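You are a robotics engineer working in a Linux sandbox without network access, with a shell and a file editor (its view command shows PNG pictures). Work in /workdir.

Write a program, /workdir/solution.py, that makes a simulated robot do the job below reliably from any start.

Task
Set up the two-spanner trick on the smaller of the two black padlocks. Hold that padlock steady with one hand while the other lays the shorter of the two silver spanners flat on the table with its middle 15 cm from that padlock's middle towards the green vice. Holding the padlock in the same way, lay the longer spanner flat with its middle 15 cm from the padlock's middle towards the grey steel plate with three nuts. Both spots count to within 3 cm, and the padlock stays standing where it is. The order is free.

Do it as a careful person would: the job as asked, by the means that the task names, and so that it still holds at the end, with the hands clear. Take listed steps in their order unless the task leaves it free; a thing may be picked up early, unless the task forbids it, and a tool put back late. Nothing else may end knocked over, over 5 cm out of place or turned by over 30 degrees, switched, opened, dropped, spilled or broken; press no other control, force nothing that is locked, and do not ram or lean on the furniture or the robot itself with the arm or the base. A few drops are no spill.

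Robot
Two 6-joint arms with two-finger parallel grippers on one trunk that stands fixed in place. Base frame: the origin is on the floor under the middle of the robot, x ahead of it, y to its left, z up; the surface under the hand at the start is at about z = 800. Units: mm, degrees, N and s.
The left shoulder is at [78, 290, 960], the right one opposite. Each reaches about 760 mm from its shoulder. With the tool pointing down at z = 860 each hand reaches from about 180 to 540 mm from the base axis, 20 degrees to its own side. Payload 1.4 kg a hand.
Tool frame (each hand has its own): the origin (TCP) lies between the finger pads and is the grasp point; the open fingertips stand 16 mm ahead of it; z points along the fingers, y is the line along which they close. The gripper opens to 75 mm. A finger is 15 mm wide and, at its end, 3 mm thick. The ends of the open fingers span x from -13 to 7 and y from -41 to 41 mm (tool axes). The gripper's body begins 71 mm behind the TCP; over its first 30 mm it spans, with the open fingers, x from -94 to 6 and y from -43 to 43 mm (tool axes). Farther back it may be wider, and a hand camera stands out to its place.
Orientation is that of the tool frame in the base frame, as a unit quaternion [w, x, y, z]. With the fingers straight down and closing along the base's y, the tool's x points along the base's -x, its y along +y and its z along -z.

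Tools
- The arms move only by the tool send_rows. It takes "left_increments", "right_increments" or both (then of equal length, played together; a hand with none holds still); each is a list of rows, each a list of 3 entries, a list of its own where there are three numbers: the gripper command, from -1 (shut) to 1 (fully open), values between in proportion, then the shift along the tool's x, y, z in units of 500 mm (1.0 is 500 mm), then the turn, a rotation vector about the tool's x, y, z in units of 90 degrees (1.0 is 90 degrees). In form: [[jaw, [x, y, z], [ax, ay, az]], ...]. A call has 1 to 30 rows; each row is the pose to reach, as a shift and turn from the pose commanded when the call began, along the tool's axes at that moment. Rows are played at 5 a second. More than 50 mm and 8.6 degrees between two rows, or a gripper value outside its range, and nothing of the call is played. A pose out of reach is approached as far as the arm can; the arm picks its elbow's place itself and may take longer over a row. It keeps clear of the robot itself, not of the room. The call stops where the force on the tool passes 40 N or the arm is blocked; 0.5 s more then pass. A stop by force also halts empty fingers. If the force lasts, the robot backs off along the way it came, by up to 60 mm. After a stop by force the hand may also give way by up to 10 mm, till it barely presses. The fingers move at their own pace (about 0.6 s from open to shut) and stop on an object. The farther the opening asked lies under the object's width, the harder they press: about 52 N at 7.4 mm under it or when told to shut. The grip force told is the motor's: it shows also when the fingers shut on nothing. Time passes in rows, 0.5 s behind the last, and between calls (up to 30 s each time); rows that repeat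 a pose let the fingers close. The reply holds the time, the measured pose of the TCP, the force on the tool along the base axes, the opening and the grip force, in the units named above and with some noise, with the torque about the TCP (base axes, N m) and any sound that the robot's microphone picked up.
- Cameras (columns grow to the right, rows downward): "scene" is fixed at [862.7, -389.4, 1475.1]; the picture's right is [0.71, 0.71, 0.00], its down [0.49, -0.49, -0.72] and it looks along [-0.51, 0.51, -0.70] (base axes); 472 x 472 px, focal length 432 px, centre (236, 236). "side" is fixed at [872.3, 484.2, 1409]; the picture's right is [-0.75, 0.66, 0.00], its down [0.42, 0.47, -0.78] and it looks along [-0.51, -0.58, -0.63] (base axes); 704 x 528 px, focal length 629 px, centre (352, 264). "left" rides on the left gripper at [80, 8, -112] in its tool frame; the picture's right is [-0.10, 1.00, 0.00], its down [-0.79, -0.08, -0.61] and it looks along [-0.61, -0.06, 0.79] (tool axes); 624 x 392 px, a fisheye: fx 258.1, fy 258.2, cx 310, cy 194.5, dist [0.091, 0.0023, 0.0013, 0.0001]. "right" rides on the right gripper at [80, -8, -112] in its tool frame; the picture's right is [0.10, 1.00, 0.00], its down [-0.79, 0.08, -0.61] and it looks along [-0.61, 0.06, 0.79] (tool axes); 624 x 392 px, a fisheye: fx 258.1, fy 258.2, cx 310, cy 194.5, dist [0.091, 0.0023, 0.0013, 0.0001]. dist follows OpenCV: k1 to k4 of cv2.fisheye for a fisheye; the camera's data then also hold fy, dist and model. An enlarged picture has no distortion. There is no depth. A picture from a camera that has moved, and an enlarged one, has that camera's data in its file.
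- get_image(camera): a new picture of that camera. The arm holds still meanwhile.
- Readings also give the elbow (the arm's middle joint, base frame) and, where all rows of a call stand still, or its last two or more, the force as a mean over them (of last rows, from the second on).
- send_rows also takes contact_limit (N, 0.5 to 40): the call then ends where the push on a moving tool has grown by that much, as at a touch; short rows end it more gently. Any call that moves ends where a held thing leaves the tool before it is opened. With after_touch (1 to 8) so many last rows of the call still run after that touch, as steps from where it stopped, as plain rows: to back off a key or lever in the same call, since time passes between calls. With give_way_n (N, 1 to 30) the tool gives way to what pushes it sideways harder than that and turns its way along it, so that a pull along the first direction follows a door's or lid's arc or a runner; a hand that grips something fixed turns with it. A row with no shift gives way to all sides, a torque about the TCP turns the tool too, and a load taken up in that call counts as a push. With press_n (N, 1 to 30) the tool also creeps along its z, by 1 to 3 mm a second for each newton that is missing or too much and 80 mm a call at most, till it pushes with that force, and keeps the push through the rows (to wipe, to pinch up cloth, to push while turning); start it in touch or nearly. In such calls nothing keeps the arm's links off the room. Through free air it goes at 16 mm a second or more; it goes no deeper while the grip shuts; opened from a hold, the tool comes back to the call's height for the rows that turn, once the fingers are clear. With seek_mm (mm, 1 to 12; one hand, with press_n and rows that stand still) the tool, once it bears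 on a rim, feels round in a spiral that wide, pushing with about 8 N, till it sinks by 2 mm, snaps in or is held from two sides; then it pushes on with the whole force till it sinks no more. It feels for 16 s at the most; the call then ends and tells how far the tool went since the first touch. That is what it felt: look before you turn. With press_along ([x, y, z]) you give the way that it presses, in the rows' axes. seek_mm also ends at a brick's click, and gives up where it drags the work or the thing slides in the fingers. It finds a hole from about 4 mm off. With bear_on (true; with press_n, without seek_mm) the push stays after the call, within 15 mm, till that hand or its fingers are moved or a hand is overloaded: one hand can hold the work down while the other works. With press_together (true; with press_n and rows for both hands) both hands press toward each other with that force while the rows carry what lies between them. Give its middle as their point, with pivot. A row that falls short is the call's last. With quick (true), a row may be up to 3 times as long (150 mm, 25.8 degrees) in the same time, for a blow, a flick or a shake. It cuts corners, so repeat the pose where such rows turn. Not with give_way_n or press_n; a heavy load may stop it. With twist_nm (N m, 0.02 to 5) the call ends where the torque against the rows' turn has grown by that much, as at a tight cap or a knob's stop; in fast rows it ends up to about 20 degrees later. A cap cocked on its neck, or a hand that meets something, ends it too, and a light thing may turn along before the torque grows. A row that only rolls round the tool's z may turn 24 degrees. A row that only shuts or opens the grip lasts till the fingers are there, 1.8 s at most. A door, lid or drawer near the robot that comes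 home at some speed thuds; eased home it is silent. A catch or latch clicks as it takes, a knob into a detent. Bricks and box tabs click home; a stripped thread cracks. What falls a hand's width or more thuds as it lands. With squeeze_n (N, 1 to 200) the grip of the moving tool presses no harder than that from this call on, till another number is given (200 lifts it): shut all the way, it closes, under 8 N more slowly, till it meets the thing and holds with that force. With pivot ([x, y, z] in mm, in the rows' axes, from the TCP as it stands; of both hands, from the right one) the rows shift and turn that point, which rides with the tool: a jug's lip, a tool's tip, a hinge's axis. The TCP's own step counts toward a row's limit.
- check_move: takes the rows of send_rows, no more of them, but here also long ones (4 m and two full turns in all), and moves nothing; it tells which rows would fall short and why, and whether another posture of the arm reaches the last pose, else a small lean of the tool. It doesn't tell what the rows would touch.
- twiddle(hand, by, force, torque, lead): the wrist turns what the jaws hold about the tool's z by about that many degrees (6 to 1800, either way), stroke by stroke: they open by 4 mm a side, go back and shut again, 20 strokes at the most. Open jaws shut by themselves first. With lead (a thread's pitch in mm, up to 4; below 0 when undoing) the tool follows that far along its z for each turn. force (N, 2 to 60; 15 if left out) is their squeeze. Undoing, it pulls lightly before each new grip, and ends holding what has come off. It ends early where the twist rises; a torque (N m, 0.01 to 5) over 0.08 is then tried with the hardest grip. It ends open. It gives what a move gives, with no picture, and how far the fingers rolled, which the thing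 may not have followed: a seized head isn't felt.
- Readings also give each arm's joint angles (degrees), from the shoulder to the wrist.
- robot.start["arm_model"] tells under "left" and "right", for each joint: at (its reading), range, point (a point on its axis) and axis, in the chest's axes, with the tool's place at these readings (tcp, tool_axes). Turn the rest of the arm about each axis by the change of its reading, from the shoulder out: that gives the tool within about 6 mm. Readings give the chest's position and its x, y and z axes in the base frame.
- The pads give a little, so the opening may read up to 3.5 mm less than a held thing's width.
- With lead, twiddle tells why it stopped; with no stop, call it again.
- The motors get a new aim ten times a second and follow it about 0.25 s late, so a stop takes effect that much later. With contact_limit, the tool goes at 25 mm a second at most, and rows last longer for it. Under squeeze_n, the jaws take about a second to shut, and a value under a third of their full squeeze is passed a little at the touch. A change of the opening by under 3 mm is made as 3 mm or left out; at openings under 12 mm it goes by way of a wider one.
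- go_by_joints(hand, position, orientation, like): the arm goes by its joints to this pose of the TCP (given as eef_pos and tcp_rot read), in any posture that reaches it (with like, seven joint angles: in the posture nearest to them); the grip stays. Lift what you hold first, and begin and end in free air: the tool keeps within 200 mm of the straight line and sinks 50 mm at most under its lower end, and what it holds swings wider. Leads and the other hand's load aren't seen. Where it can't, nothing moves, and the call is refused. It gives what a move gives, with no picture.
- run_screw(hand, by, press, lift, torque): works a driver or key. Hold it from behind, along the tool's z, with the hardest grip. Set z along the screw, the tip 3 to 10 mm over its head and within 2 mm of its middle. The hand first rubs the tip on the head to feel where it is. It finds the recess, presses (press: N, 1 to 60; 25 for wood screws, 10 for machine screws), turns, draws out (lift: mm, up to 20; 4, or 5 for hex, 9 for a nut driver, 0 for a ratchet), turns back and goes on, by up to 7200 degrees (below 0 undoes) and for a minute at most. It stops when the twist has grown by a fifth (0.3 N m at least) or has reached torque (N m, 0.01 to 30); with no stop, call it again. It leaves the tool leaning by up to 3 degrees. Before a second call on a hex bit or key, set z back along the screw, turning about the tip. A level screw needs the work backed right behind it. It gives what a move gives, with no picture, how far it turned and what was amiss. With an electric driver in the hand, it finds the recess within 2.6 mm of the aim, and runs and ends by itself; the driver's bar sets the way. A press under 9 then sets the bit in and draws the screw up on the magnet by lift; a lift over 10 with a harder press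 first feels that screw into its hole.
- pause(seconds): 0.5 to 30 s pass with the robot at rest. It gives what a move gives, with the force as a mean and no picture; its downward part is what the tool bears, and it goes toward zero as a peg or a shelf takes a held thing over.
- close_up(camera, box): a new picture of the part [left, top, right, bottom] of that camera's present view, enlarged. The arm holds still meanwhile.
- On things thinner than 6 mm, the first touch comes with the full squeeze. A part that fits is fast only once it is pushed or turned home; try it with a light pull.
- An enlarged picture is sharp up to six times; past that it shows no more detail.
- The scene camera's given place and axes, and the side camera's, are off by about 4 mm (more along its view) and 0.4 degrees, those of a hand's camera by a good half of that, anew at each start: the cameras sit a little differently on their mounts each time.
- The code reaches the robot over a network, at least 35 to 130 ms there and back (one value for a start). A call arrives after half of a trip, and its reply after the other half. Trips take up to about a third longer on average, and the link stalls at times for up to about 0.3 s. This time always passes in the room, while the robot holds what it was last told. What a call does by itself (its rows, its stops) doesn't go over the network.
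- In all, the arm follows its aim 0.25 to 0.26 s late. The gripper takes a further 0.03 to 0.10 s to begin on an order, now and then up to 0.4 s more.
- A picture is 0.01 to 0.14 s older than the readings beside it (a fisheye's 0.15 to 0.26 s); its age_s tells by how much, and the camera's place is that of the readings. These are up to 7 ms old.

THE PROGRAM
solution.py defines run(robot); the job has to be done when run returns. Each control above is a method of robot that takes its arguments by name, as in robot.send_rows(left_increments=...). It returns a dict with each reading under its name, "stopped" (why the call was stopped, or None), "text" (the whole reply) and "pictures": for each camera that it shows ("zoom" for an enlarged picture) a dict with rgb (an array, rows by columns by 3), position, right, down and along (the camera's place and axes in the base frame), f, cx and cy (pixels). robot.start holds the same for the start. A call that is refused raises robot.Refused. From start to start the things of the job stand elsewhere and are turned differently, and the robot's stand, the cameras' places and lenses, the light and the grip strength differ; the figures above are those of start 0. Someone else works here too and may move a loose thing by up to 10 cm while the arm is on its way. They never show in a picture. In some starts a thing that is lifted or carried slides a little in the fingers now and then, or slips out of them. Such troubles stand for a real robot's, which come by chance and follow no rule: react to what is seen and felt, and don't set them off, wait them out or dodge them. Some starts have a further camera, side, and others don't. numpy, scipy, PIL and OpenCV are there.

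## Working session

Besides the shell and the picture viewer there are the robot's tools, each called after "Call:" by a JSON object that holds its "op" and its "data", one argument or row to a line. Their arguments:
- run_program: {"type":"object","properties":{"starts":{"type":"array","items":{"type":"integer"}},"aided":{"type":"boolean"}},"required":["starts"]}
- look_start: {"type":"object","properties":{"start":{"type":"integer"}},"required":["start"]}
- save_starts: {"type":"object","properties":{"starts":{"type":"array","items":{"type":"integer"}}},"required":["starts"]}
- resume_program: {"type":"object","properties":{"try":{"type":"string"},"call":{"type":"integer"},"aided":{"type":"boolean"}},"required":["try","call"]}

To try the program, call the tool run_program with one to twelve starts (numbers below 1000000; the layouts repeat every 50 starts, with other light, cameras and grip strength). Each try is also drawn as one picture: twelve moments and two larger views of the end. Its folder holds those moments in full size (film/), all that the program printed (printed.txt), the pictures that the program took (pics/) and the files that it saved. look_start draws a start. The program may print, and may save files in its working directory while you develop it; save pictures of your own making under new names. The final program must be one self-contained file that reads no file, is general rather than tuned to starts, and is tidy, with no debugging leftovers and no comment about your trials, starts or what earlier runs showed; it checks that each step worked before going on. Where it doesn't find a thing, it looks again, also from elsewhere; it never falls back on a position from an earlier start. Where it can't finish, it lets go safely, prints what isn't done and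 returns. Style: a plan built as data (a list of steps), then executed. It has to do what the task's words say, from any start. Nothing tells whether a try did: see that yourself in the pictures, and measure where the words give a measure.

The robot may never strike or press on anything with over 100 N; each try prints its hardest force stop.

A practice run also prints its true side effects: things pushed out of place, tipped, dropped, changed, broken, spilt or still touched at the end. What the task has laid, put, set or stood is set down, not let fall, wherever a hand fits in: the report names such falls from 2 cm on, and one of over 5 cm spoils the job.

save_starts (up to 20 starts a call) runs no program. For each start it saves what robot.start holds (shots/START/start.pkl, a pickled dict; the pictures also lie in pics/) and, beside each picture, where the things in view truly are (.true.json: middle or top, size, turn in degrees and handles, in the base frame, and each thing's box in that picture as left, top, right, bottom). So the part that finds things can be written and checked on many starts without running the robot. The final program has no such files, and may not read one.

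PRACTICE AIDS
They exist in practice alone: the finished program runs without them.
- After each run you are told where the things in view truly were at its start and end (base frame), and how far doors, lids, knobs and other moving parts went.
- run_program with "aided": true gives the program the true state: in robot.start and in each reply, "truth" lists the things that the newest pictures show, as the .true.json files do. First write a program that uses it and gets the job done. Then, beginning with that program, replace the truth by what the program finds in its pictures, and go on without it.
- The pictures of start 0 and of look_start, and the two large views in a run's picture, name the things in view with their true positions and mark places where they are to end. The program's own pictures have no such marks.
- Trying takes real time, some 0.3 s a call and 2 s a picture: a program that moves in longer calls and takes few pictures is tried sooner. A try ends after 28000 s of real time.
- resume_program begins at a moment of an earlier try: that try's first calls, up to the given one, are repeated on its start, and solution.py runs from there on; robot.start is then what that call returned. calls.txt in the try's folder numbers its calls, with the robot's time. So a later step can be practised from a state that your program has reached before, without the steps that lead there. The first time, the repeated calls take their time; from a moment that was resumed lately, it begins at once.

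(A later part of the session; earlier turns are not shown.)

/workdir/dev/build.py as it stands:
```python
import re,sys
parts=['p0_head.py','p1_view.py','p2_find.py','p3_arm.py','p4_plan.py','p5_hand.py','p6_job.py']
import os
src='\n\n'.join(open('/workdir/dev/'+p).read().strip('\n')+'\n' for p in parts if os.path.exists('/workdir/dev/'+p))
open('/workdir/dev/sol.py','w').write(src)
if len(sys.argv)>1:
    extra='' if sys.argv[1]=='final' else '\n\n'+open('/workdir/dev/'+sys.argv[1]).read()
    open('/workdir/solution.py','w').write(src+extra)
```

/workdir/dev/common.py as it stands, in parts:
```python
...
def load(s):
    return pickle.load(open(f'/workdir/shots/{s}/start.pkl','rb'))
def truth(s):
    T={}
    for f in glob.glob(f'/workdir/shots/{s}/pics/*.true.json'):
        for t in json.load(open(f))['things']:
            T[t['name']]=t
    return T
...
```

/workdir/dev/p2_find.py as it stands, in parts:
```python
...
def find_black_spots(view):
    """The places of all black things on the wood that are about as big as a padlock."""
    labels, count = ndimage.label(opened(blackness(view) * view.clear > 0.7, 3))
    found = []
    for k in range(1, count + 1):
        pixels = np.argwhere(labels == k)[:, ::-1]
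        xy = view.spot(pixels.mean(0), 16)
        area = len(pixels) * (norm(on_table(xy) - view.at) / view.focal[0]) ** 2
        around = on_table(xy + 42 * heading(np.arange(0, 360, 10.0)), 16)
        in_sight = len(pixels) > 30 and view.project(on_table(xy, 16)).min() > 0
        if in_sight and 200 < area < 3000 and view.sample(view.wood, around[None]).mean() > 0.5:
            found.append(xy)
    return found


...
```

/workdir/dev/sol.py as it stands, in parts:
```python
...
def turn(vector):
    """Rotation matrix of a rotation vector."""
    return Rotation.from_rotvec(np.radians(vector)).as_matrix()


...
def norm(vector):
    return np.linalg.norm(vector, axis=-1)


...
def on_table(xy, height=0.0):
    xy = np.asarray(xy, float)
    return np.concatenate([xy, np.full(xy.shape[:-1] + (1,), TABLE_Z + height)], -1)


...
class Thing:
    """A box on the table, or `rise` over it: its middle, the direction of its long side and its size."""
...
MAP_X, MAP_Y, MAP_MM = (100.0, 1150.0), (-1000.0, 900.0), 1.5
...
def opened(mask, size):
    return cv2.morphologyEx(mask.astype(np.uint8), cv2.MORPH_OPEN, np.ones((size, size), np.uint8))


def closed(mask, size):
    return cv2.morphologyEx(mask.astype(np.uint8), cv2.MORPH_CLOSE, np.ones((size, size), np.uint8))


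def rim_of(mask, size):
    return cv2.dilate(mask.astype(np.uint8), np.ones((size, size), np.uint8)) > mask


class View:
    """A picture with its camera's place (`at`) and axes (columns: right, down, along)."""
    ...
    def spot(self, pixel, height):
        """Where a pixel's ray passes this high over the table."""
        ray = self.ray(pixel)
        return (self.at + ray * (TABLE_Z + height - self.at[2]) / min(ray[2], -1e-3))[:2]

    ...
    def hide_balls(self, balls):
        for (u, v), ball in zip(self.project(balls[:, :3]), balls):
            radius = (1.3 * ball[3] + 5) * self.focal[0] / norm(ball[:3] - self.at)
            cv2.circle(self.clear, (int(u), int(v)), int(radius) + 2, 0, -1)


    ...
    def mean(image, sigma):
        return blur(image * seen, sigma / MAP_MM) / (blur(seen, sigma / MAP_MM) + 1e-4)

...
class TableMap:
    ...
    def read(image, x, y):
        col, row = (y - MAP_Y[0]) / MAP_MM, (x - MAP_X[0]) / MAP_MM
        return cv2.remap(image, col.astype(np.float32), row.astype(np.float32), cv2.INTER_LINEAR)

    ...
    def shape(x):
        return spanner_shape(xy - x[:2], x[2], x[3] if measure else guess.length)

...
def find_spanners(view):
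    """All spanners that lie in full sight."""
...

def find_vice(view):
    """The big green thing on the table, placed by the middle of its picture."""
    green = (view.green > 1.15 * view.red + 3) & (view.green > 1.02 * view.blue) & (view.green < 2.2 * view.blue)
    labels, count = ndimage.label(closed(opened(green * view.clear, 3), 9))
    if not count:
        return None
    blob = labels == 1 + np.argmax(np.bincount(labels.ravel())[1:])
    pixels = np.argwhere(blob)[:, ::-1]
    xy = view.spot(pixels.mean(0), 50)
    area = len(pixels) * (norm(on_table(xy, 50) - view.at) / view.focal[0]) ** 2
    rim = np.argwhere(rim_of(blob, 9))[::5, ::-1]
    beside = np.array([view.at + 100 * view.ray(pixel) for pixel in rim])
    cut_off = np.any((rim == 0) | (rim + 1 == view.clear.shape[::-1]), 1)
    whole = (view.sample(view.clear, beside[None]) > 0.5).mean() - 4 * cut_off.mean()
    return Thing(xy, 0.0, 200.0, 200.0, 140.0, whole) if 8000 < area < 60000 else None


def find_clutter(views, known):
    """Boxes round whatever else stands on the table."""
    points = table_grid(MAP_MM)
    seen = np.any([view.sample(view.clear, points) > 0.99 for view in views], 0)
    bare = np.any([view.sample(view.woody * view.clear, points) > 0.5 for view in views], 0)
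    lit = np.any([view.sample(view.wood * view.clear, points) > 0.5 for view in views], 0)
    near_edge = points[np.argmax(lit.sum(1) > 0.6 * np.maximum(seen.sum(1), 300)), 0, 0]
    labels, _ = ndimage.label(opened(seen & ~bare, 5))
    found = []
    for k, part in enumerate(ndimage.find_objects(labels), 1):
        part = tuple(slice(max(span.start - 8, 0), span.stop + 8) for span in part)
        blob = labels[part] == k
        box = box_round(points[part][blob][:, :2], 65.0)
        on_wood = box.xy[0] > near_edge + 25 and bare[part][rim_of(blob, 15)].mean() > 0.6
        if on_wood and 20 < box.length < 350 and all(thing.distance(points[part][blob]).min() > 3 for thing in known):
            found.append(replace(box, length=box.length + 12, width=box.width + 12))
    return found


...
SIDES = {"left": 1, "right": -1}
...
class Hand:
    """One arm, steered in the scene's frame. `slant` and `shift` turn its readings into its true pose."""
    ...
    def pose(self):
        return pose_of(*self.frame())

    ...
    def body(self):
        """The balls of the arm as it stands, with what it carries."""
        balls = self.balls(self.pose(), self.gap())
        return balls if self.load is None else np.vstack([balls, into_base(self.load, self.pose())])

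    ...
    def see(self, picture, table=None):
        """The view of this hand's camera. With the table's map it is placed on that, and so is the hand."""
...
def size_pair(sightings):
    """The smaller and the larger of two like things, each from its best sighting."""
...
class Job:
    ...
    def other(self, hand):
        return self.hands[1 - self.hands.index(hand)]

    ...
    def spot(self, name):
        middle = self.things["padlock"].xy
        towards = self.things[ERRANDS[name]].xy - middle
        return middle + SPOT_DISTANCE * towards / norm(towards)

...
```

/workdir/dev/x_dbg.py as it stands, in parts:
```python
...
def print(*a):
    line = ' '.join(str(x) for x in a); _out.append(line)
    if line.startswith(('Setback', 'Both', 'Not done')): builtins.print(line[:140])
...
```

View /workdir/runs/018_start412/film.png

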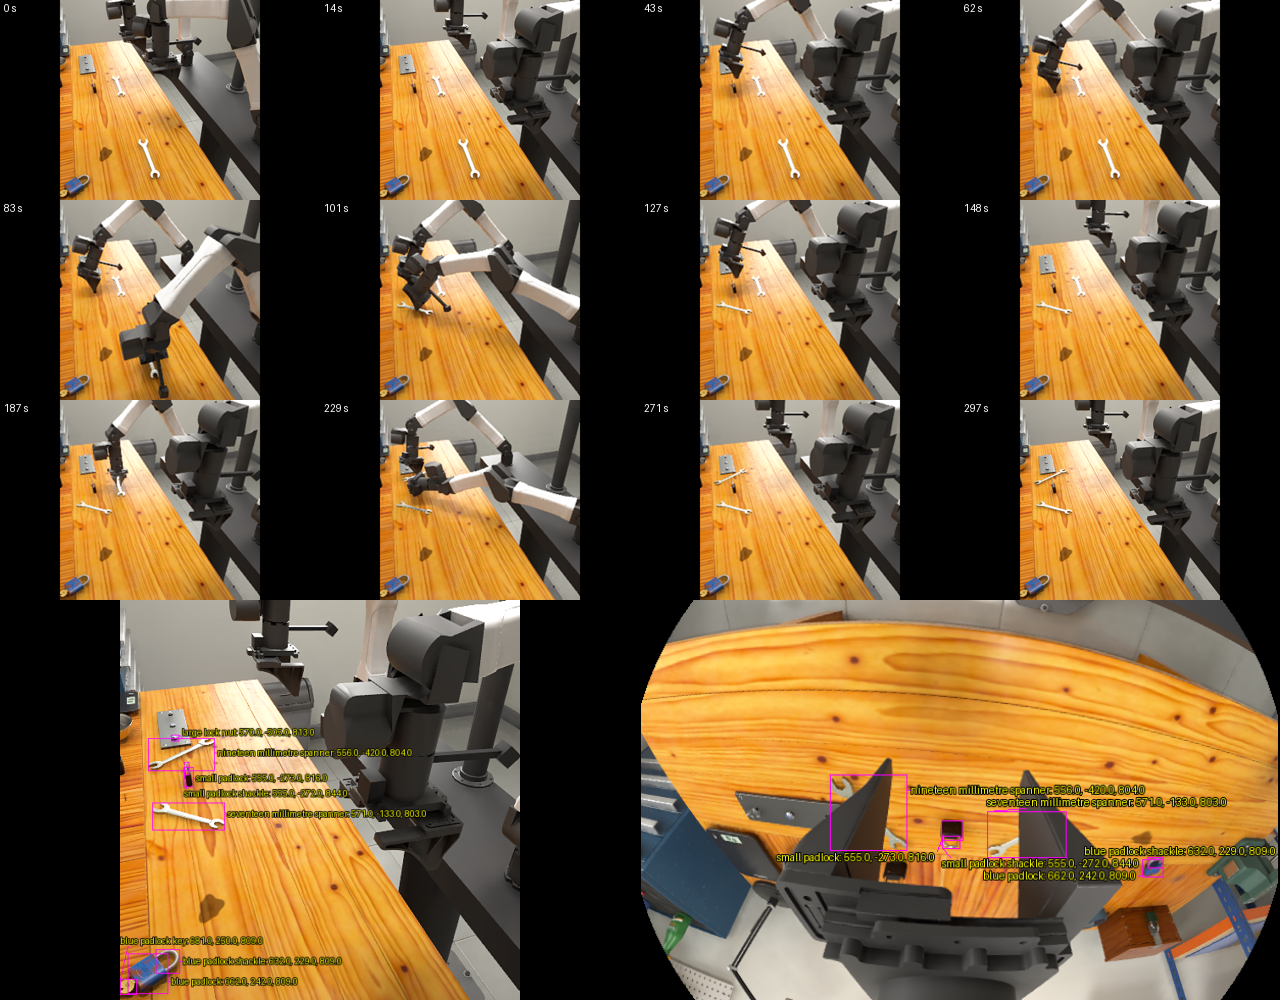

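```bash
cd /workdir; grep -v -E "settle|zoom" runs/018_start444/dbg.txt | cut -c1-330 | head -60; for r in runs/018_*; do echo -n "$r "; grep -o "'vice': '([^)]*)'" $r/dbg.txt | tr '\n' ' '; echo; done
```

```text
[12s #6]    look left True [-2.8  2.2 -3. ] [ 1.8  3.4 -2. ] at [ 288.5  290.8 1011.2   -0.5    6.4   -2.5]
[14s #8]    look right True [ 0.7 -3.4 -3.5] [ 0.   8.  -1.5] at [ 289.5 -300.9 1010.     0.     5.2   -0.2]
[14s #14] survey {'plate': '(567,-584 y-90 240x74 m0.99)', 'vice': '(699,746 y0 200x200 m0.62)', 'short spanner': '(380,94 y89 177x35 m0.92)', 'long spanner': '(418,-516 y89 202x40 m0.94)', 'padlock': '(613,-74 y90 37x15 m1.00)'} clutter ['(572,888 y0 64x33 m0.74)', '(662,251 y0 50x42 m0.66)', '(711,-379 y-88 44x18 m0.99)']
[14s #14] plan ['hold:r', 'take:l', 'carry:l', 'lay:l', 'rest:l', 'release:r', 'rest:r']
[45s #18]    look right True [ 3.2 -2.4 -2.7] [-3.6  8.5  3.5] at [586.6 -80.6 907.4   1.   36.    2.4]
[45s #18]     sight padlock 0.2 (613,-74 y-89 37x15 m1.00) [-3.6  8.5  3.5]
[45s #18]   approach right [[608.8, -74.5, 830.2, 1.2, 37.1, 0.1]]
[51s #21]    look right False [ 3.2 -2.4 -2.7] [-3.6  8.5  3.5] at [599.7 -79.5 859.5   0.7  36.7   0.6]
[51s #21]     sight padlock 0.7 (613,-74 y-89 37x15 m1.00) [-2.9  8.4  3.2]
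[55s #24]    look right False [ 3.2 -2.4 -2.7] [-2.9  8.4  3.2] at [608.1 -76.5 830.4   1.3  37.2  -0. ]
[55s #24]     sight padlock 0.8 (613,-74 y-89 37x15 m1.00) [-2.7  7.7  3.2]
[67s #31] hold right [609.4 -74.  831.9   1.   37.3   0.1] gap 37.6 8.5
[75s #35]    look left True [-1.4  1.6 -2.6] [ 3.5  9.5 -3.3] at [365.  119.3 886.2 -91.2  33.6   0.5]
[75s #35]     sight short spanner 0.7 (381,94 y89 177x35 m0.95) spot [628.9  74.7]
[75s #35]   approach left [[381.1, 102.6, 817.1, -91.3, 35.0, -0.0], [622.2, 80.6, 817.1, -40.9, 35.0, -0.0]]
[82s #39]    look left True [-1.3  1.5 -2.7] [ 3.1 10.  -2.7] at [373.7 106.6 841.6 -91.7  35.1   0.1]
Setback: the short spanner isn't where it was
[86s #41] release left [355.4 116.4 912.1 -91.8  35.2   0.1] gap 36.0 0.1
[88s #43]    look left True [-1.4  1.6 -2.8] [ 3.2  8.3 -3.9] at [355.5 114.7 910.9 -91.8  35.2   0.1]
[88s #44]   find again (326,163 y-89 177x36 m0.87)
[88s #44] plan ['take:l', 'carry:l', 'lay:l', 'rest:l', 'release:r', 'rest:r']
[96s #48]    look left True [-1.9  1.2 -2.7] [ 2.9  4.6 -1.9] at [307.6 176.3 891.9 -88.8  35.5   0.5]
[96s #48]     sight short spanner 1.4 (325,164 y-89 177x35 m0.96) spot [628.9  74.7]
[96s #48]   approach left [[324.6, 172.2, 817.2, -89.2, 35.3, 0.2], [622.6, 80.5, 817.2, -41.5, 35.3, 0.2]]
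[102s #51]    look left True [-2.   1.2 -2.7] [ 2.7  5.6 -1.2] at [318.5 176.1 843.9 -89.5  35.4   0.6]
[102s #51]     sight short spanner 1.6 (325,162 y-89 177x35 m0.92) spot [628.9  74.7]
[111s #56] take left [324.2 170.8 828.  -89.4  35.    0.3] gap 12.8 54.7
[117s #60] carry left [626.7  83.1 832.1 -41.8  35.1  -0. ] gap 12.8 55.0
[118s #62]    look left True [-0.   2.2 -3.6] [ 2.7 16.8 -9.2] at [627.   94.1 824.3 -42.8  33.1   0.7]
[132s #69] release left [610.2  83.9 887.7 -41.4  37.6   0.6] gap 36.0 0.0
[133s #71]    look left True [ 0.6  2.2 -3.6] [  3.1  15.6 -10.5] at [610.6  82.6 886.5 -41.4  37.2   1.1]
[133s #71]     sight short spanner 9.7 (636,70 y-43 177x35 m0.97) spot [628.9  74.7]
[133s #71] lay left [610.6  82.6 886.5 -41.4  37.2   1.1] gap 36.0 0.2
[144s #75] release right [591.6 -82.5 899.8   1.1  37.2   0. ] gap 60.8 0.0
[150s #79]    look left True [-2.9  2.1 -3. ] [ 2.1  3.8 -1.7] at [ 287.8  288.5 1019.5    0.6    5.2   -3.9]
[152s #81]    look right True [ 0.8 -3.5 -3.5] [ 0.5  8.1 -0.9] at [ 292.5 -299.3 1007.3   -0.9    6.4   -2.2]
[182s #91] survey {'plate': '(567,-584 y-90 240x74 m0.99)', 'vice': '(699,746 y0 200x200 m0.62)', 'short spanner': '(636,69 y-42 180x36 m0.95)', 'long spanner': '(418,-516 y89 202x40 m0.94)', 'padlock': '(613,-72 y89 37x14 m1.00)'} clutter ['(423,664 y88 62x28 m0.77)', '(575,892 y0 58x27 m0.77)', '(661,248 y0 51x39 m0.67)', '(69
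[182s #91] plan ['hold:l', 'take:r', 'carry:r', 'lay:r', 'rest:r', 'release:l', 'rest:l']
[196s #95]    look left True [ 3.3  3.3 -3.9] [  6.2  15.8 -15.6] at [574.4 -35.5 889.3  -9.   51.2   5.5]
[196s #95]     sight padlock 0.6 (613,-73 y-89 37x15 m1.00) [  6.2  15.8 -15.6]
[196s #95]   approach left [[606.7, -72.3, 833.1, -6.2, 52.5, -0.4]]
[206s #102]    look left False [ 3.3  3.3 -3.9] [  6.2  15.8 -15.6] at [590.4 -63.4 860.6  -6.2  52.1  -0.4]
[206s #102]     sight padlock 3.9 (613,-73 y-89 37x15 m1.00) [  7.9  18.4 -17.9]
[213s #108]    look left False [ 3.3  3.3 -3.9] [  7.9  18.4 -17.9] at [607.8 -72.7 833.1  -6.3  52.4  -0.2]
[213s #108]     sight padlock 1.2 (613,-73 y-89 37x15 m1.00) [  8.3  17.3 -17.7]
[224s #115] hold left [605.1 -72.2 834.7  -6.4  52.3  -0.5] gap 37.6 9.8
[233s #119]    look right True [-0.7 -4.9 -2.8] [2.9 0.4 2. ] at [ 401.4 -508.2  890.7  -90.8   27.9    1.9]
[233s #119]     sight long spanner 2.0 (418,-518 y89 202x40 m0.97) spot [ 599.7 -222.4]
[233s #119]   approach right [[418.1, -512.2, 817.5, -91.0, 27.0, 0.3], [594.8, -219.8, 817.5, -28.0, 27.0, 0.3]]
[240s #123]    look right True [-0.8 -4.9 -3.1] [ 1.6 -1.3  1.9] at [ 409.4 -512.1  843.2  -91.4   27.4    0.3]
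[240s #123]     sight long spanner 0.4 (418,-518 y89 202x40 m0.93) spot [ 599.7 -222.4]
[251s #130] take right [ 416.5 -509.6  826.7  -91.1   26.2   -0. ] gap 15.2 55.3
[261s #135] carry right [ 595.7 -220.9  837.   -27.9   26.9    0.3] gap 15.2 55.3
[262s #137]    look right True [ 2.  -3.5 -3.2] [-1.2  5.9  2.1] at [ 592.9 -213.6  837.   -28.    24.4    2.2]
[277s #145] release right [ 580.  -224.5  885.4  -28.2   28.7    0.8] gap 38.0 0.1
[278s #147]    look right True [ 2.3 -3.6 -3. ] [-0.7  7.4  2.4] at [ 580.5 -222.4  885.9  -27.9   28.7    1. ]
[278s #147]     sight long spanner 2.2 (600,-221 y-28 202x40 m0.95) spot [ 599.7 -222.4]
[278s #147] lay right [ 580.5 -222.4  885.9  -27.9   28.7    1. ] gap 38.0 0.1
[288s #151] release left [575.1 -47.6 903.6  -6.4  52.3  -0.8] gap 60.8 0.1
[295s #155]    look left True [-2.8  1.8 -3. ] [ 2.   3.5 -2.6] at [ 281.4  285.8 1027.3    1.2    6.6   -6.3]
runs/018_start405 'vice': '(626,668 y0 200x200 m0.73)' 'vice': '(626,668 y0 200x200 m0.73)' 'vice': '(624,666 y0 200x200 m0.76)' 
runs/018_start407 'vice': '(663,604 y0 200x200 m0.95)' 'vice': '(663,604 y0 200x200 m0.95)' 'vice': '(663,604 y0 200x200 m0.98)' 
runs/018_start408 'vice': '(612,587 y0 200x200 m1.00)' 'vice': '(612,587 y0 200x200 m1.00)' 'vice': '(612,587 y0 200x200 m1.00)' 
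runs/018_start412 'vice': '(626,597 y0 200x200 m0.87)' 'vice': '(626,597 y0 200x200 m0.87)' 'vice': '(626,597 y0 200x200 m0.87)' 
runs/018_start419 'vice': '(614,642 y0 200x200 m1.00)' 'vice': '(614,642 y0 200x200 m1.00)' 'vice': '(614,642 y0 200x200 m1.00)' 
runs/018_start421 'vice': '(671,663 y0 200x200 m0.83)' 'vice': '(673,660 y0 200x200 m0.86)' 'vice': '(673,660 y0 200x200 m0.86)' 'vice': '(673,660 y0 200x200 m0.86)' 
runs/018_start422 'vice': '(617,674 y0 200x200 m0.79)' 'vice': '(617,674 y0 200x200 m0.79)' 'vice': '(617,674 y0 200x200 m0.79)' 
runs/018_start429 'vice': '(566,628 y0 200x200 m0.87)' 'vice': '(566,628 y0 200x200 m0.88)' 'vice': '(567,624 y0 200x200 m1.00)' 
runs/018_start431 'vice': '(665,640 y0 200x200 m1.00)' 'vice': '(665,640 y0 200x200 m1.00)' 'vice': '(665,640 y0 200x200 m1.00)' 
runs/018_start432 'vice': '(685,639 y0 200x200 m0.89)' 'vice': '(685,639 y0 200x200 m0.89)' 'vice': '(685,639 y0 200x200 m0.89)' 
runs/018_start444 'vice': '(699,746 y0 200x200 m0.62)' 'vice': '(699,746 y0 200x200 m0.62)' 'vice': '(700,728 y0 200x200 m0.65)' 
runs/018_start446 'vice': '(609,591 y0 200x200 m1.00)' 'vice': '(609,591 y0 200x200 m1.00)' 'vice': '(609,591 y0 200x200 m1.00)' 
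```

```bash
cd /workdir/dev; cat > t_vice2.py <<'E'
from common import *
import sol
from sol import *
import sys,re,glob
np.set_printoptions(precision=0,suppress=True,linewidth=200)
out=[]
for run in sys.argv[1:]:
    s=int(run.split('start')[1]); T=truth(s%50); tb=np.array(T['wooden table top']['top'][:2]); p=np.array(T['small padlock']['centre'][:2])
    log=pickle.load(open(f'../runs/{run}/log.pkl','rb')); 
    class R: start=log[0][2]
    j=Job(R); lines=open(f'../runs/{run}/dbg.txt').read().split('\n')
    views=[]
    for i,(name,kw,r) in enumerate(log[1:],1):
        if name!='close_up': j.readings.update(r)
        if name=='get_image':
            c=kw['camera']
            if c=='scene':
                v=View(r['pictures'][c]); [v.hide_balls(h.body()) for h in j.hands]; z=0
                if min(h.pose()[2] for h in j.hands)<980: continue
            else:
                h=j.hands[c=='right']
                l=[l for l in lines if f"#{i}]    look {c} True" in l]
                if not l: continue
                old=[np.array(x.split(),float) for x in re.findall(r'\[([-\d\. ]+)\]',l[0])]
                h.slant,h.shift=turn(old[0]),old[1]
                if old[2][2]<980: continue
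                v=h.see(r['pictures'][c]); v.hide_balls(j.other(h).body()); z=old[2][0]
            t=find_vice(v)
            if t:
                ref=tb+[-55,705]; e=norm((t.xy-p)/norm(t.xy-p)-(ref-p)/norm(ref-p))*150
                print(run,i,c,'x%.0f'%z,'m %.2f'%t.match,'err %.1f'%e,t.xy-tb,flush=True)
                if run.endswith('444') and i==6:
                    im=v.rgb.copy(); im[v.clear==0]//=2
                    green = (v.green > 1.15 * v.red + 3) & (v.green > 1.02 * v.blue) & (v.green < 2.2 * v.blue)
                    im2=im.copy(); im2[green]=(255,0,255)
                    cv2.imwrite('o.jpg',np.hstack([im,im2])[:,:,::-1])
E
cd ../runs; A=$(ls -d 018_* 015_*); B=$(ls -d 016_* 017_*); cd ../dev; export OMP_NUM_THREADS=1 OPENBLAS_NUM_THREADS=1; (timeout 570 python3 t_vice2.py $A > rp1.txt 2>&1 &  timeout 570 python3 t_vice2.py $B > rp2.txt 2>&1; wait); wc -l rp1.txt rp2.txt; grep 444 rp1.txt; cat rp1.txt rp2.txt | python3 -c "
import sys,re,numpy as np,collections
d=collections.defaultdict(list)
for l in sys.stdin:
    a=l.replace('[',' ').replace(']',' ').split()
    if len(a)<10: print(l); continue
    m=float(a[5]); d[a[2], 'near' if float(a[3][1:])<340 else 'far', np.floor(m*10+1e-6)/10].append((float(a[7]),float(a[8]),float(a[9])))
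for k in sorted(d):
    v=np.array(d[k]); print(k,len(v),'err mean %.1f max %.1f'%(v[:,0].mean(),v[:,0].max()),v[:,1:].mean(0).round(),v[:,1:].std(0).round())
"
```

```text
  167 rp1.txt
  210 rp2.txt
  377 total
018_start444 8 right x290 m 0.62 err 14.0 [ 25. 896.]
018_start444 81 right x292 m 0.51 err 14.6 [ 26. 880.]
018_start444 157 right x291 m 0.65 err 14.6 [ 26. 882.]
('left', 'far', np.float64(0.6)) 1 err mean 5.7 max 5.7 [-82. 712.] [0. 0.]
('left', 'far', np.float64(0.7)) 7 err mean 5.6 max 5.9 [-80. 714.] [1. 3.]
('left', 'far', np.float64(0.9)) 2 err mean 2.8 max 3.4 [-65. 734.] [ 3. 15.]
('left', 'far', np.float64(1.0)) 50 err mean 3.0 max 11.6 [-57. 746.] [16. 15.]
('left', 'near', np.float64(0.6)) 40 err mean 3.8 max 7.7 [-65. 774.] [13. 13.]
('left', 'near', np.float64(0.7)) 73 err mean 3.5 max 10.5 [-62. 763.] [15. 20.]
('left', 'near', np.float64(0.8)) 14 err mean 6.5 max 11.3 [-81. 738.] [21. 21.]
('left', 'near', np.float64(0.9)) 11 err mean 2.7 max 4.2 [-61. 742.] [6. 5.]
('left', 'near', np.float64(1.0)) 8 err mean 4.0 max 4.2 [-61. 767.] [1. 2.]
('right', 'far', np.float64(0.8)) 1 err mean 2.0 max 2.0 [-46. 676.] [0. 0.]
('right', 'far', np.float64(1.0)) 8 err mean 1.7 max 1.9 [  6. 907.] [1. 2.]
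('right', 'near', np.float64(0.3)) 1 err mean 274.8 max 274.8 [ 1497. -2239.] [0. 0.]
('right', 'near', np.float64(0.4)) 3 err mean 266.8 max 266.9 [ 1319. -1823.] [20. 15.]
('right', 'near', np.float64(0.5)) 11 err mean 100.2 max 266.9 [ 471. -135.] [ 632. 1270.]
('right', 'near', np.float64(0.6)) 16 err mean 20.3 max 266.7 [ 67. 666.] [327. 648.]
('right', 'near', np.float64(0.7)) 44 err mean 1.8 max 14.8 [-45. 763.] [14. 32.]
('right', 'near', np.float64(0.8)) 60 err mean 2.2 max 13.9 [-40. 779.] [18. 43.]
('right', 'near', np.float64(0.9)) 12 err mean 1.7 max 3.4 [-44. 784.] [10. 21.]
('right', 'near', np.float64(1.0)) 3 err mean 4.6 max 6.1 [ 13. 857.] [34. 45.]
('scene', 'near', np.float64(0.7)) 4 err mean 2.9 max 3.0 [-39. 745.] [0. 0.]
('scene', 'near', np.float64(0.8)) 1 err mean 2.3 max 2.3 [-62. 753.] [0. 0.]
('scene', 'near', np.float64(0.9)) 7 err mean 1.5 max 2.5 [-54. 752.] [7. 2.]
```

View /workdir/dev/o.jpg

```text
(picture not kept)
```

```bash
cd /workdir/dev; cat rp1.txt rp2.txt | awk '$8>9' | cut -c1-80 | head -50; python3 - <<'E'
from common import *
from sol import *
ims=[]
for run,i in [('018_start444',6),('018_start444',8),('018_start444',9)]:
    L=pickle.load(open(f'../runs/{run}/log.pkl','rb')); p=list(L[i][2]['pictures'].values())[0]; v=View(p)
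    green = (v.green > 1.15 * v.red + 3) & (v.green > 1.02 * v.blue) & (v.green < 2.2 * v.blue)
    im2=v.rgb.copy(); im2[green]=(255,0,255)
    a=np.vstack([v.rgb,im2]); ims.append(cv2.resize(a,(int(a.shape[1]*784/a.shape[0]),784)))
cv2.imwrite('o.jpg',np.hstack(ims)[:,:,::-1])
E
```

```text
015_start201 82 right x284 m 0.39 err 274.8 [ 1497. -2239.]
018_start407 168 left x284 m 0.78 err 10.5 [ 29. 857.]
018_start444 8 right x290 m 0.62 err 14.0 [ 25. 896.]
018_start444 81 right x292 m 0.51 err 14.6 [ 26. 880.]
018_start444 157 right x291 m 0.65 err 14.6 [ 26. 882.]
016_start315 20 left x389 m 1.00 err 11.4 [ -5. 785.]
016_start315 71 right x282 m 0.88 err 13.9 [ 11. 902.]
016_start315 141 left x389 m 1.00 err 11.5 [ -4. 784.]
016_start315 173 right x290 m 0.71 err 14.8 [ 16. 903.]
016_start315 230 right x284 m 0.82 err 13.4 [  8. 895.]
016_start315 289 right x284 m 0.89 err 13.4 [  8. 897.]
016_start315 300 left x388 m 1.00 err 11.6 [ -4. 784.]
016_start322 47 right x301 m 0.56 err 266.9 [ 1304. -1809.]
016_start322 56 left x329 m 0.80 err 10.1 [-103.  717.]
016_start322 105 right x301 m 0.56 err 266.9 [ 1304. -1809.]
016_start322 114 left x330 m 0.84 err 11.3 [-108.  717.]
016_start322 167 right x300 m 0.47 err 266.9 [ 1307. -1816.]
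016_start322 175 left x331 m 0.78 err 10.3 [-103.  722.]
016_start322 223 right x301 m 0.46 err 266.6 [ 1347. -1844.]
016_start322 232 left x331 m 0.82 err 11.3 [-108.  717.]
016_start322 282 right x301 m 0.50 err 266.9 [ 1321. -1828.]
016_start322 291 left x331 m 0.79 err 10.4 [-104.  715.]
016_start322 340 right x302 m 0.54 err 266.9 [ 1298. -1805.]
016_start322 349 left x330 m 0.80 err 10.4 [-103.  722.]
016_start322 397 right x302 m 0.62 err 266.7 [ 1328. -1829.]
016_start322 406 left x331 m 0.80 err 10.4 [-104.  714.]
016_start322 457 right x300 m 0.47 err 266.9 [ 1304. -1809.]
016_start322 466 left x331 m 0.84 err 11.1 [-107.  717.]
```

View /workdir/dev/o.jpg

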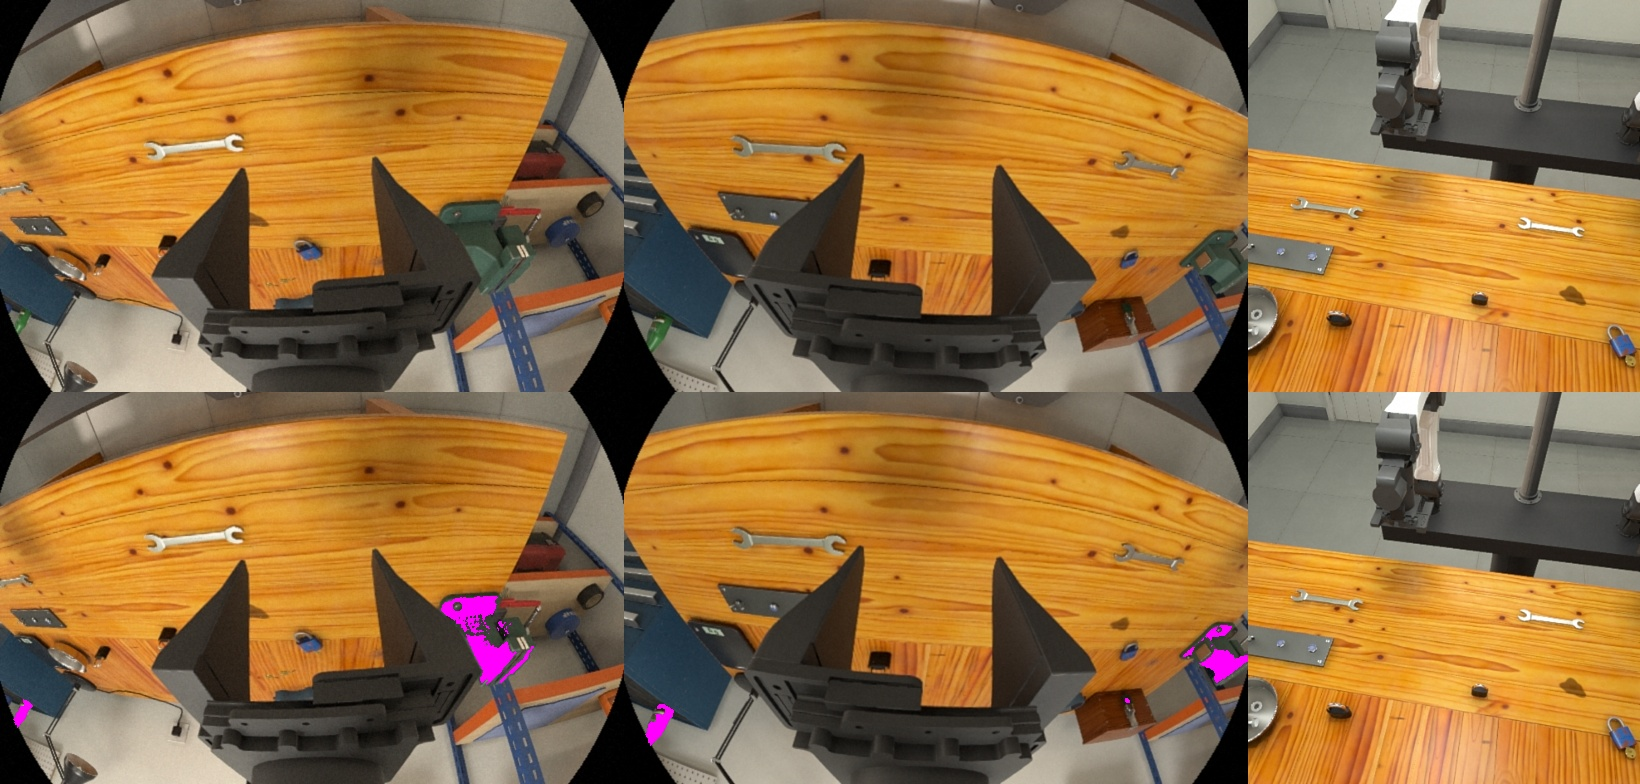

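```bash
cd /workdir/dev; cat > mkvice.py <<'E'
from common import *
from sol import *
import sys,re,glob
out=[]
for run in sys.argv[2:]:
    s=int(run.split('start')[1]); T=truth(s%50); tb=np.array(T['wooden table top']['top'][:2]); p=np.array(T['small padlock']['centre'][:2])
    log=pickle.load(open(f'../runs/{run}/log.pkl','rb')); 
    rd=dict(log[0][2]); hands=[Hand(None,rd,n) for n in SIDES]
    lines=open(f'../runs/{run}/dbg.txt').read().split('\n'); n=0
    for i,(name,kw,r) in enumerate(log[1:],1):
        if name!='close_up': rd.update(r)
        if name=='get_image':
            c=kw['camera']
            if c=='scene':
                v=View(r['pictures'][c]); [v.hide_balls(h.body()) for h in hands]; z=hands[0].pose()[0]
                if min(h.pose()[2] for h in hands)<980: continue
            else:
                h=hands[c=='right']
                l=[l for l in lines if f"#{i}]    look {c} True" in l]
                if not l: continue
                old=[np.array(x.split(),float) for x in re.findall(r'\[([-\d\. ]+)\]',l[0])]
                h.slant,h.shift=turn(old[0]),old[1]
                if old[2][2]<980: continue
                v=h.see(r['pictures'][c]); v.hide_balls(hands[c=='left'].body()); z=old[2][0]
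            n+=1
            if n<=12: out.append((run,i,c,z,tb,p,r['pictures'][c],v.at,v.axes,v.clear>0))
pickle.dump(out,open(sys.argv[1],'wb'))
E
cd ../runs; A=$(ls -d 018_* 015_* 014_*); B=$(ls -d 016_* 017_*); cd ../dev; (python3 mkvice.py va.pkl $A & python3 mkvice.py vb.pkl $B; wait); ls -la va.pkl vb.pkl
cat > t_vice3.py <<'E'
from common import *
import sol
from sol import *
import sys,collections
d=collections.defaultdict(list); first=collections.defaultdict(list); bad=[]
for f in ('va.pkl','vb.pkl'):
  for run,i,c,z,tb,p,pic,at,axes,clear in pickle.load(open(f,'rb')):
    v=View(pic,c); v.at,v.axes,v.clear=at,axes,clear.astype(np.float32)
    t=find_vice(v); key=(c,'near' if z<345 else 'far')
    if not t: d[key+(-1,)].append((0,0,0)); continue
    ref=tb+[-55,705]; e=norm((t.xy-p)/norm(t.xy-p)-(ref-p)/norm(ref-p))*150
    d[key+(float(np.floor(t.match*10+1e-6)/10),)].append((e,*(t.xy-tb)))
    if i<12: first[run].append((t.match,e))
    if e>8: bad.append((run,i,c,round(t.match,2),round(e)))
for k in sorted(d):
    v=np.array(d[k]); print(k,len(v),'err mean %.1f max %.1f'%(v[:,0].mean(),v[:,0].max()),v[:,1:].mean(0).round(),v[:,1:].std(0).round())
b=np.array([max(x) for x in first.values()]); print(len(b),'first best match',np.percentile(b[:,0],[0,10,50,90]).round(2),'err',np.percentile(b[:,1],[50,90,100]).round(1)); print(bad[:20])
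E
python3 - <<'E'
s=open('p2_find.py').read()
old=s[s.index("def find_vice(view):"):s.index("def find_clutter(")]
new='''def find_vice(view):
    """The big green thing on the table, placed by the middle of its picture. Its match tells how much of
    its outline is in sight."""
    neutral = (view.woody == 0) & (view.green > 25) & (view.green < 230)
    red, blue = (tint / np.median(tint[neutral] / view.green[neutral]) for tint in (view.red, view.blue))
    green = (view.green > 1.12 * red + 3) & (view.green > 1.02 * blue) & (view.green < 2.2 * blue)
    labels, count = ndimage.label(closed(opened(green * view.clear, 3), 9))
    found = []
    for k in range(1, count + 1):
        pixels, rim = np.argwhere(labels == k)[:, ::-1], rim_of(labels == k, 9)
        xy = view.spot(pixels.mean(0), 50)
        area = len(pixels) * (norm(on_table(xy, 50) - view.at) / view.focal[0]) ** 2
        if 8000 < area < 60000 and norm(xy) < MAP_X[1] + 100 and view.woody[rim].mean() > 0.03:
            cut_off = (rim.sum() - rim[1:-1, 1:-1].sum()) / rim.sum()
            found.append(Thing(xy, 0.0, 200.0, 200.0, 140.0, view.clear[rim].mean() - 4 * cut_off))
    return max(found, key=lambda thing: thing.match, default=None)


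'''
open('p2_find.py','w').write(s.replace(old,new))
E
python3 t_vice3.py > rp1.txt & sleep 3; python3 build.py; python3 t_vice3.py > rp2.txt; wait; cat rp1.txt; echo; cat rp2.txt
```

```text
-rw-r--r-- 1 agent agent 383595934 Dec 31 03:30 va.pkl
-rw-r--r-- 1 agent agent 254011223 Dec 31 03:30 vb.pkl
('left', 'far', -1) 2 err mean 0.0 max 0.0 [0. 0.] [0. 0.]
('left', 'far', 0.7) 1 err mean 5.9 max 5.9 [-83. 709.] [0. 0.]
('left', 'far', 0.9) 3 err mean 3.0 max 3.4 [-66. 739.] [ 3. 15.]
('left', 'far', 1.0) 44 err mean 2.5 max 11.4 [-59. 742.] [13. 13.]
('left', 'near', -1) 43 err mean 0.0 max 0.0 [0. 0.] [0. 0.]
('left', 'near', 0.0) 1 err mean 284.6 max 284.6 [ 1197. -2404.] [0. 0.]
('left', 'near', 0.2) 2 err mean 279.8 max 284.5 [ 1765. -3419.] [37. 28.]
('left', 'near', 0.3) 1 err mean 284.5 max 284.5 [ 1823. -3476.] [0. 0.]
('left', 'near', 0.6) 49 err mean 3.7 max 7.7 [-64. 774.] [14. 13.]
('left', 'near', 0.7) 64 err mean 3.3 max 10.5 [-62. 762.] [14. 19.]
('left', 'near', 0.8) 13 err mean 4.9 max 21.7 [-54. 763.] [31. 30.]
('left', 'near', 0.9) 13 err mean 2.8 max 4.3 [-61. 744.] [6. 6.]
('left', 'near', 1.0) 1 err mean 4.1 max 4.1 [-61. 768.] [0. 0.]
('right', 'far', -1) 42 err mean 0.0 max 0.0 [0. 0.] [0. 0.]
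('right', 'far', 0.8) 3 err mean 1.4 max 2.0 [-36. 755.] [21. 93.]
('right', 'far', 1.0) 1 err mean 1.5 max 1.5 [  5. 907.] [0. 0.]
('right', 'near', -1) 22 err mean 0.0 max 0.0 [0. 0.] [0. 0.]
('right', 'near', 0.3) 2 err mean 142.5 max 274.8 [ 698. -760.] [ 800. 1480.]
('right', 'near', 0.5) 8 err mean 36.9 max 266.9 [139. 456.] [441. 858.]
('right', 'near', 0.6) 17 err mean 3.1 max 14.6 [-37. 791.] [24. 39.]
('right', 'near', 0.7) 46 err mean 1.9 max 8.1 [-45. 766.] [13. 31.]
('right', 'near', 0.8) 65 err mean 1.9 max 13.9 [-42. 775.] [15. 33.]
('right', 'near', 0.9) 13 err mean 1.5 max 3.4 [-44. 782.] [ 9. 21.]
('right', 'near', 1.0) 3 err mean 4.6 max 6.1 [ 13. 857.] [34. 44.]
('scene', 'far', -1) 41 err mean 0.0 max 0.0 [0. 0.] [0. 0.]
('scene', 'far', 0.7) 3 err mean 3.0 max 3.0 [-39. 745.] [0. 0.]
('scene', 'far', 0.9) 1 err mean 2.5 max 2.5 [-62. 754.] [0. 0.]
('scene', 'near', -1) 156 err mean 0.0 max 0.0 [0. 0.] [0. 0.]
('scene', 'near', 0.8) 1 err mean 2.3 max 2.3 [-62. 753.] [0. 0.]
('scene', 'near', 0.9) 6 err mean 1.3 max 2.5 [-53. 751.] [7. 2.]
('scene', 'near', 1.0) 3 err mean 1.1 max 1.1 [-53. 749.] [0. 1.]
58 first best match [0.6  0.73 0.82 0.94] err [ 1.8  5.2 14.1]
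[('014_start107', 6, 'left', np.float64(0.0), 285), ('014_start107', 79, 'left', np.float64(0.3), 285), ('014_start107', 142, 'left', np.float64(0.33), 284), ('014_start119', 157, 'right', np.float64(0.33), 10), ('014_start134', 6, 'left', np.float64(0.84), 22), ('015_start200', 78, 'right', np.float64(0.75), 8), ('015_start201', 82, 'right', np.float64(0.39), 275), ('018_start407', 168, 'left', np.float64(0.78), 10), ('018_start444', 8, 'right', np.float64(0.62), 14), ('018_start444', 81, 'right', np.float64(0.51), 15), ('018_start444', 157, 'right', np.float64(0.65), 15), ('016_start315', 20, 'left', np.float64(1.0), 11), ('016_start315', 71, 'right', np.float64(0.88), 14), ('016_start322', 47, 'right', np.float64(0.56), 267), ('017_start337', 6, 'left', np.float64(0.28), 275)]

('left', 'far', -1) 1 err mean 0.0 max 0.0 [0. 0.] [0. 0.]
('left', 'far', 0.9) 6 err mean 3.6 max 6.2 [-68. 732.] [ 8. 16.]
('left', 'far', 1.0) 43 err mean 2.5 max 5.4 [-63. 741.] [5. 9.]
('left', 'near', -1) 20 err mean 0.0 max 0.0 [0. 0.] [0. 0.]
('left', 'near', 0.6) 75 err mean 4.4 max 10.7 [-67. 782.] [14. 13.]
('left', 'near', 0.7) 64 err mean 2.7 max 7.0 [-59. 770.] [ 8. 17.]
('left', 'near', 0.8) 15 err mean 3.6 max 5.8 [-63. 760.] [ 3. 17.]
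('left', 'near', 0.9) 13 err mean 3.2 max 5.0 [-63. 748.] [5. 8.]
('right', 'far', -1) 39 err mean 0.0 max 0.0 [0. 0.] [0. 0.]
('right', 'far', 0.8) 1 err mean 1.7 max 1.7 [-56. 751.] [0. 0.]
('right', 'far', 0.9) 6 err mean 2.5 max 7.6 [-52. 692.] [ 3. 42.]
('right', 'near', 0.7) 1 err mean 10.2 max 10.2 [-105.  715.] [0. 0.]
('right', 'near', 0.8) 1 err mean 2.4 max 2.4 [-65. 732.] [0. 0.]
('right', 'near', 0.9) 133 err mean 1.5 max 4.6 [-52. 750.] [ 7. 27.]
('right', 'near', 1.0) 41 err mean 1.2 max 4.3 [-50. 768.] [ 6. 18.]
('scene', 'far', -1) 42 err mean 0.0 max 0.0 [0. 0.] [0. 0.]
('scene', 'far', 0.7) 3 err mean 3.0 max 3.0 [-39. 745.] [0. 1.]
('scene', 'near', -1) 158 err mean 0.0 max 0.0 [0. 0.] [0. 0.]
('scene', 'near', 0.9) 5 err mean 0.8 max 0.9 [-50. 731.] [ 4. 38.]
('scene', 'near', 1.0) 3 err mean 1.1 max 1.2 [-53. 754.] [0. 1.]
60 first best match [0.91 0.93 0.97 1.  ] err [1.2 2.8 4.6]
[('014_start119', 157, 'right', np.float64(0.71), 10), ('016_start326', 6, 'left', np.float64(0.69), 10), ('016_start326', 85, 'left', np.float64(0.69), 11), ('016_start326', 140, 'left', np.float64(0.66), 11), ('016_start335', 88, 'left', np.float64(0.67), 9), ('016_start335', 146, 'left', np.float64(0.68), 8)]
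```

```bash
cd /workdir/dev; python3 - <<'E'
s=open('p2_find.py').read()
old=s[s.index("        pixels, rim = np.argwhere(labels == k)"):s.index("    return max(found, key=lambda thing: thing.match, default=None)")]
new='''        pixels = np.argwhere(labels == k)[:, ::-1]
        xy = view.spot(pixels.mean(0), 50)
        area = len(pixels) * (norm(on_table(xy, 50) - view.at) / view.focal[0]) ** 2
        rim = rim_of(np.pad(labels == k, 4), 9)
        if 8000 < area < 60000 and norm(xy) < 1250 and np.pad(view.woody, 4)[rim].mean() > 0.03:
            found.append(Thing(xy, 0.0, 200.0, 200.0, 140.0, np.pad(view.clear, 4)[rim].mean()))
'''
open('p2_find.py','w').write(s.replace(old,new))
E
python3 build.py; sed -e 's/find_vice/find_plate/; s/\[-55,705\]/[-105,-440]/' t_vice3.py > t_plate3.py; python3 t_vice3.py > rp1.txt & python3 t_plate3.py > rp2.txt; wait; cat rp1.txt; echo; cat rp2.txt
```

```text
('left', 'far', -1) 1 err mean 0.0 max 0.0 [0. 0.] [0. 0.]
('left', 'far', 0.800000011920929) 1 err mean 6.2 max 6.2 [-85. 706.] [0. 0.]
('left', 'far', 0.8999999761581421) 5 err mean 3.1 max 3.9 [-65. 738.] [ 4. 11.]
('left', 'far', 1.0) 43 err mean 2.5 max 5.4 [-63. 741.] [5. 9.]
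('left', 'near', -1) 20 err mean 0.0 max 0.0 [0. 0.] [0. 0.]
('left', 'near', 0.6000000238418579) 75 err mean 4.4 max 10.7 [-67. 782.] [14. 13.]
('left', 'near', 0.699999988079071) 64 err mean 2.7 max 7.0 [-59. 770.] [ 8. 17.]
('left', 'near', 0.800000011920929) 15 err mean 3.6 max 5.8 [-63. 760.] [ 3. 17.]
('left', 'near', 0.8999999761581421) 13 err mean 3.2 max 5.0 [-63. 748.] [5. 8.]
('right', 'far', -1) 39 err mean 0.0 max 0.0 [0. 0.] [0. 0.]
('right', 'far', 0.699999988079071) 5 err mean 2.3 max 7.6 [-52. 674.] [ 3. 16.]
('right', 'far', 0.800000011920929) 1 err mean 1.7 max 1.7 [-56. 751.] [0. 0.]
('right', 'far', 0.8999999761581421) 1 err mean 3.5 max 3.5 [-55. 779.] [0. 0.]
('right', 'near', 0.6000000238418579) 1 err mean 10.2 max 10.2 [-105.  715.] [0. 0.]
('right', 'near', 0.699999988079071) 20 err mean 1.6 max 3.7 [-60. 710.] [ 6. 29.]
('right', 'near', 0.800000011920929) 53 err mean 1.6 max 4.4 [-53. 750.] [ 7. 21.]
('right', 'near', 0.8999999761581421) 61 err mean 1.3 max 4.6 [-49. 763.] [ 5. 17.]
('right', 'near', 1.0) 41 err mean 1.2 max 4.3 [-50. 768.] [ 6. 18.]
('scene', 'far', -1) 42 err mean 0.0 max 0.0 [0. 0.] [0. 0.]
('scene', 'far', 0.699999988079071) 3 err mean 3.0 max 3.0 [-39. 745.] [0. 1.]
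('scene', 'near', -1) 158 err mean 0.0 max 0.0 [0. 0.] [0. 0.]
('scene', 'near', 0.8999999761581421) 5 err mean 0.8 max 0.9 [-50. 731.] [ 4. 38.]
('scene', 'near', 1.0) 3 err mean 1.1 max 1.2 [-53. 754.] [0. 1.]
60 first best match [0.77 0.81 0.93 1.  ] err [1.2 3.7 5.8]
[('014_start119', 157, 'right', np.float32(0.64), 10), ('016_start326', 6, 'left', np.float32(0.69), 10), ('016_start326', 85, 'left', np.float32(0.69), 11), ('016_start326', 140, 'left', np.float32(0.66), 11), ('016_start335', 88, 'left', np.float32(0.67), 9), ('016_start335', 146, 'left', np.float32(0.68), 8)]

('left', 'far', -1) 48 err mean 0.0 max 0.0 [0. 0.] [0. 0.]
('left', 'far', 0.9) 2 err mean 1.1 max 1.7 [-104. -438.] [2. 2.]
('left', 'near', -1) 81 err mean 0.0 max 0.0 [0. 0.] [0. 0.]
('left', 'near', 0.9) 106 err mean 1.2 max 6.1 [-106. -442.] [5. 8.]
('right', 'far', -1) 2 err mean 0.0 max 0.0 [0. 0.] [0. 0.]
('right', 'far', 0.9) 44 err mean 1.4 max 3.9 [-105. -440.] [6. 7.]
('right', 'near', -1) 176 err mean 0.0 max 0.0 [0. 0.] [0. 0.]
('scene', 'far', -1) 45 err mean 0.0 max 0.0 [0. 0.] [0. 0.]
('scene', 'near', -1) 151 err mean 0.0 max 0.0 [0. 0.] [0. 0.]
('scene', 'near', 0.9) 15 err mean 1.2 max 3.2 [-102. -458.] [ 5. 10.]
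29 first best match [0.97 0.97 0.98 0.99] err [0.8 2.7 6.1]
[]
```

```bash
cd /workdir/dev; cat > t_span3.py <<'E'
from common import *
from sol import *
import sys,collections
runs=collections.defaultdict(list); odd=[]; errs=[]
for run,i,c,z,tb,p,pic,at,axes,clear in pickle.load(open(sys.argv[1],'rb')):
    if i>24: continue
    T=truth(int(run.split('start')[1])%50)
    tr=[(np.array(T[n]['centre'][:2]),L) for n,L in (('seventeen millimetre spanner',176),('nineteen millimetre spanner',202))]
    v=View(pic,c); v.at,v.axes,v.clear=at,axes,clear.astype(np.float32)
    for t in find_spanners(v):
        xy,L=min(tr,key=lambda a:norm(a[0]-t.xy)); e=norm(xy-t.xy); r=t.length/L
        errs.append((e,r,t.match)); runs[run].append(t)
        if e>20 or abs(r-1)>0.055: odd.append((run,i,c,t.xy.round().tolist(),round(t.length),L,round(float(t.match),2),round(e)))
errs=np.array(errs); print(len(errs),np.percentile(errs,[1,10,50,90,99],axis=0).round(2).T)
for o in odd: print(o)
print('ratios',np.percentile([np.log(p[1].length/p[0].length) for p in map(size_pair,runs.values()) if p],[0,10,50,90,100]).round(3),'unpaired',[r for r in runs if not size_pair(runs[r])])
E
export OMP_NUM_THREADS=1 OPENBLAS_NUM_THREADS=1; timeout 570 python3 t_span3.py va.pkl > rp1.txt 2>&1 & timeout 570 python3 t_span3.py vb.pkl > rp2.txt 2>&1; wait; cat rp1.txt rp2.txt
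```

```text
212 [[ 0.91  2.27  6.11 12.64 16.44]
 [ 0.96  0.98  1.01  1.02  1.04]
 [ 0.58  0.72  0.88  0.94  0.96]]
('014_start117', 8, 'right', [582.0, 239.0], 166, 176, 0.56, 12)
ratios [0.112 0.125 0.139 0.148 0.155] unpaired []
161 [[ 1.08  2.66  6.58 13.01 18.38]
 [ 0.96  0.99  1.01  1.03  1.05]
 [ 0.58  0.73  0.9   0.94  0.96]]
ratios [0.123 0.128 0.136 0.144 0.151] unpaired []
```

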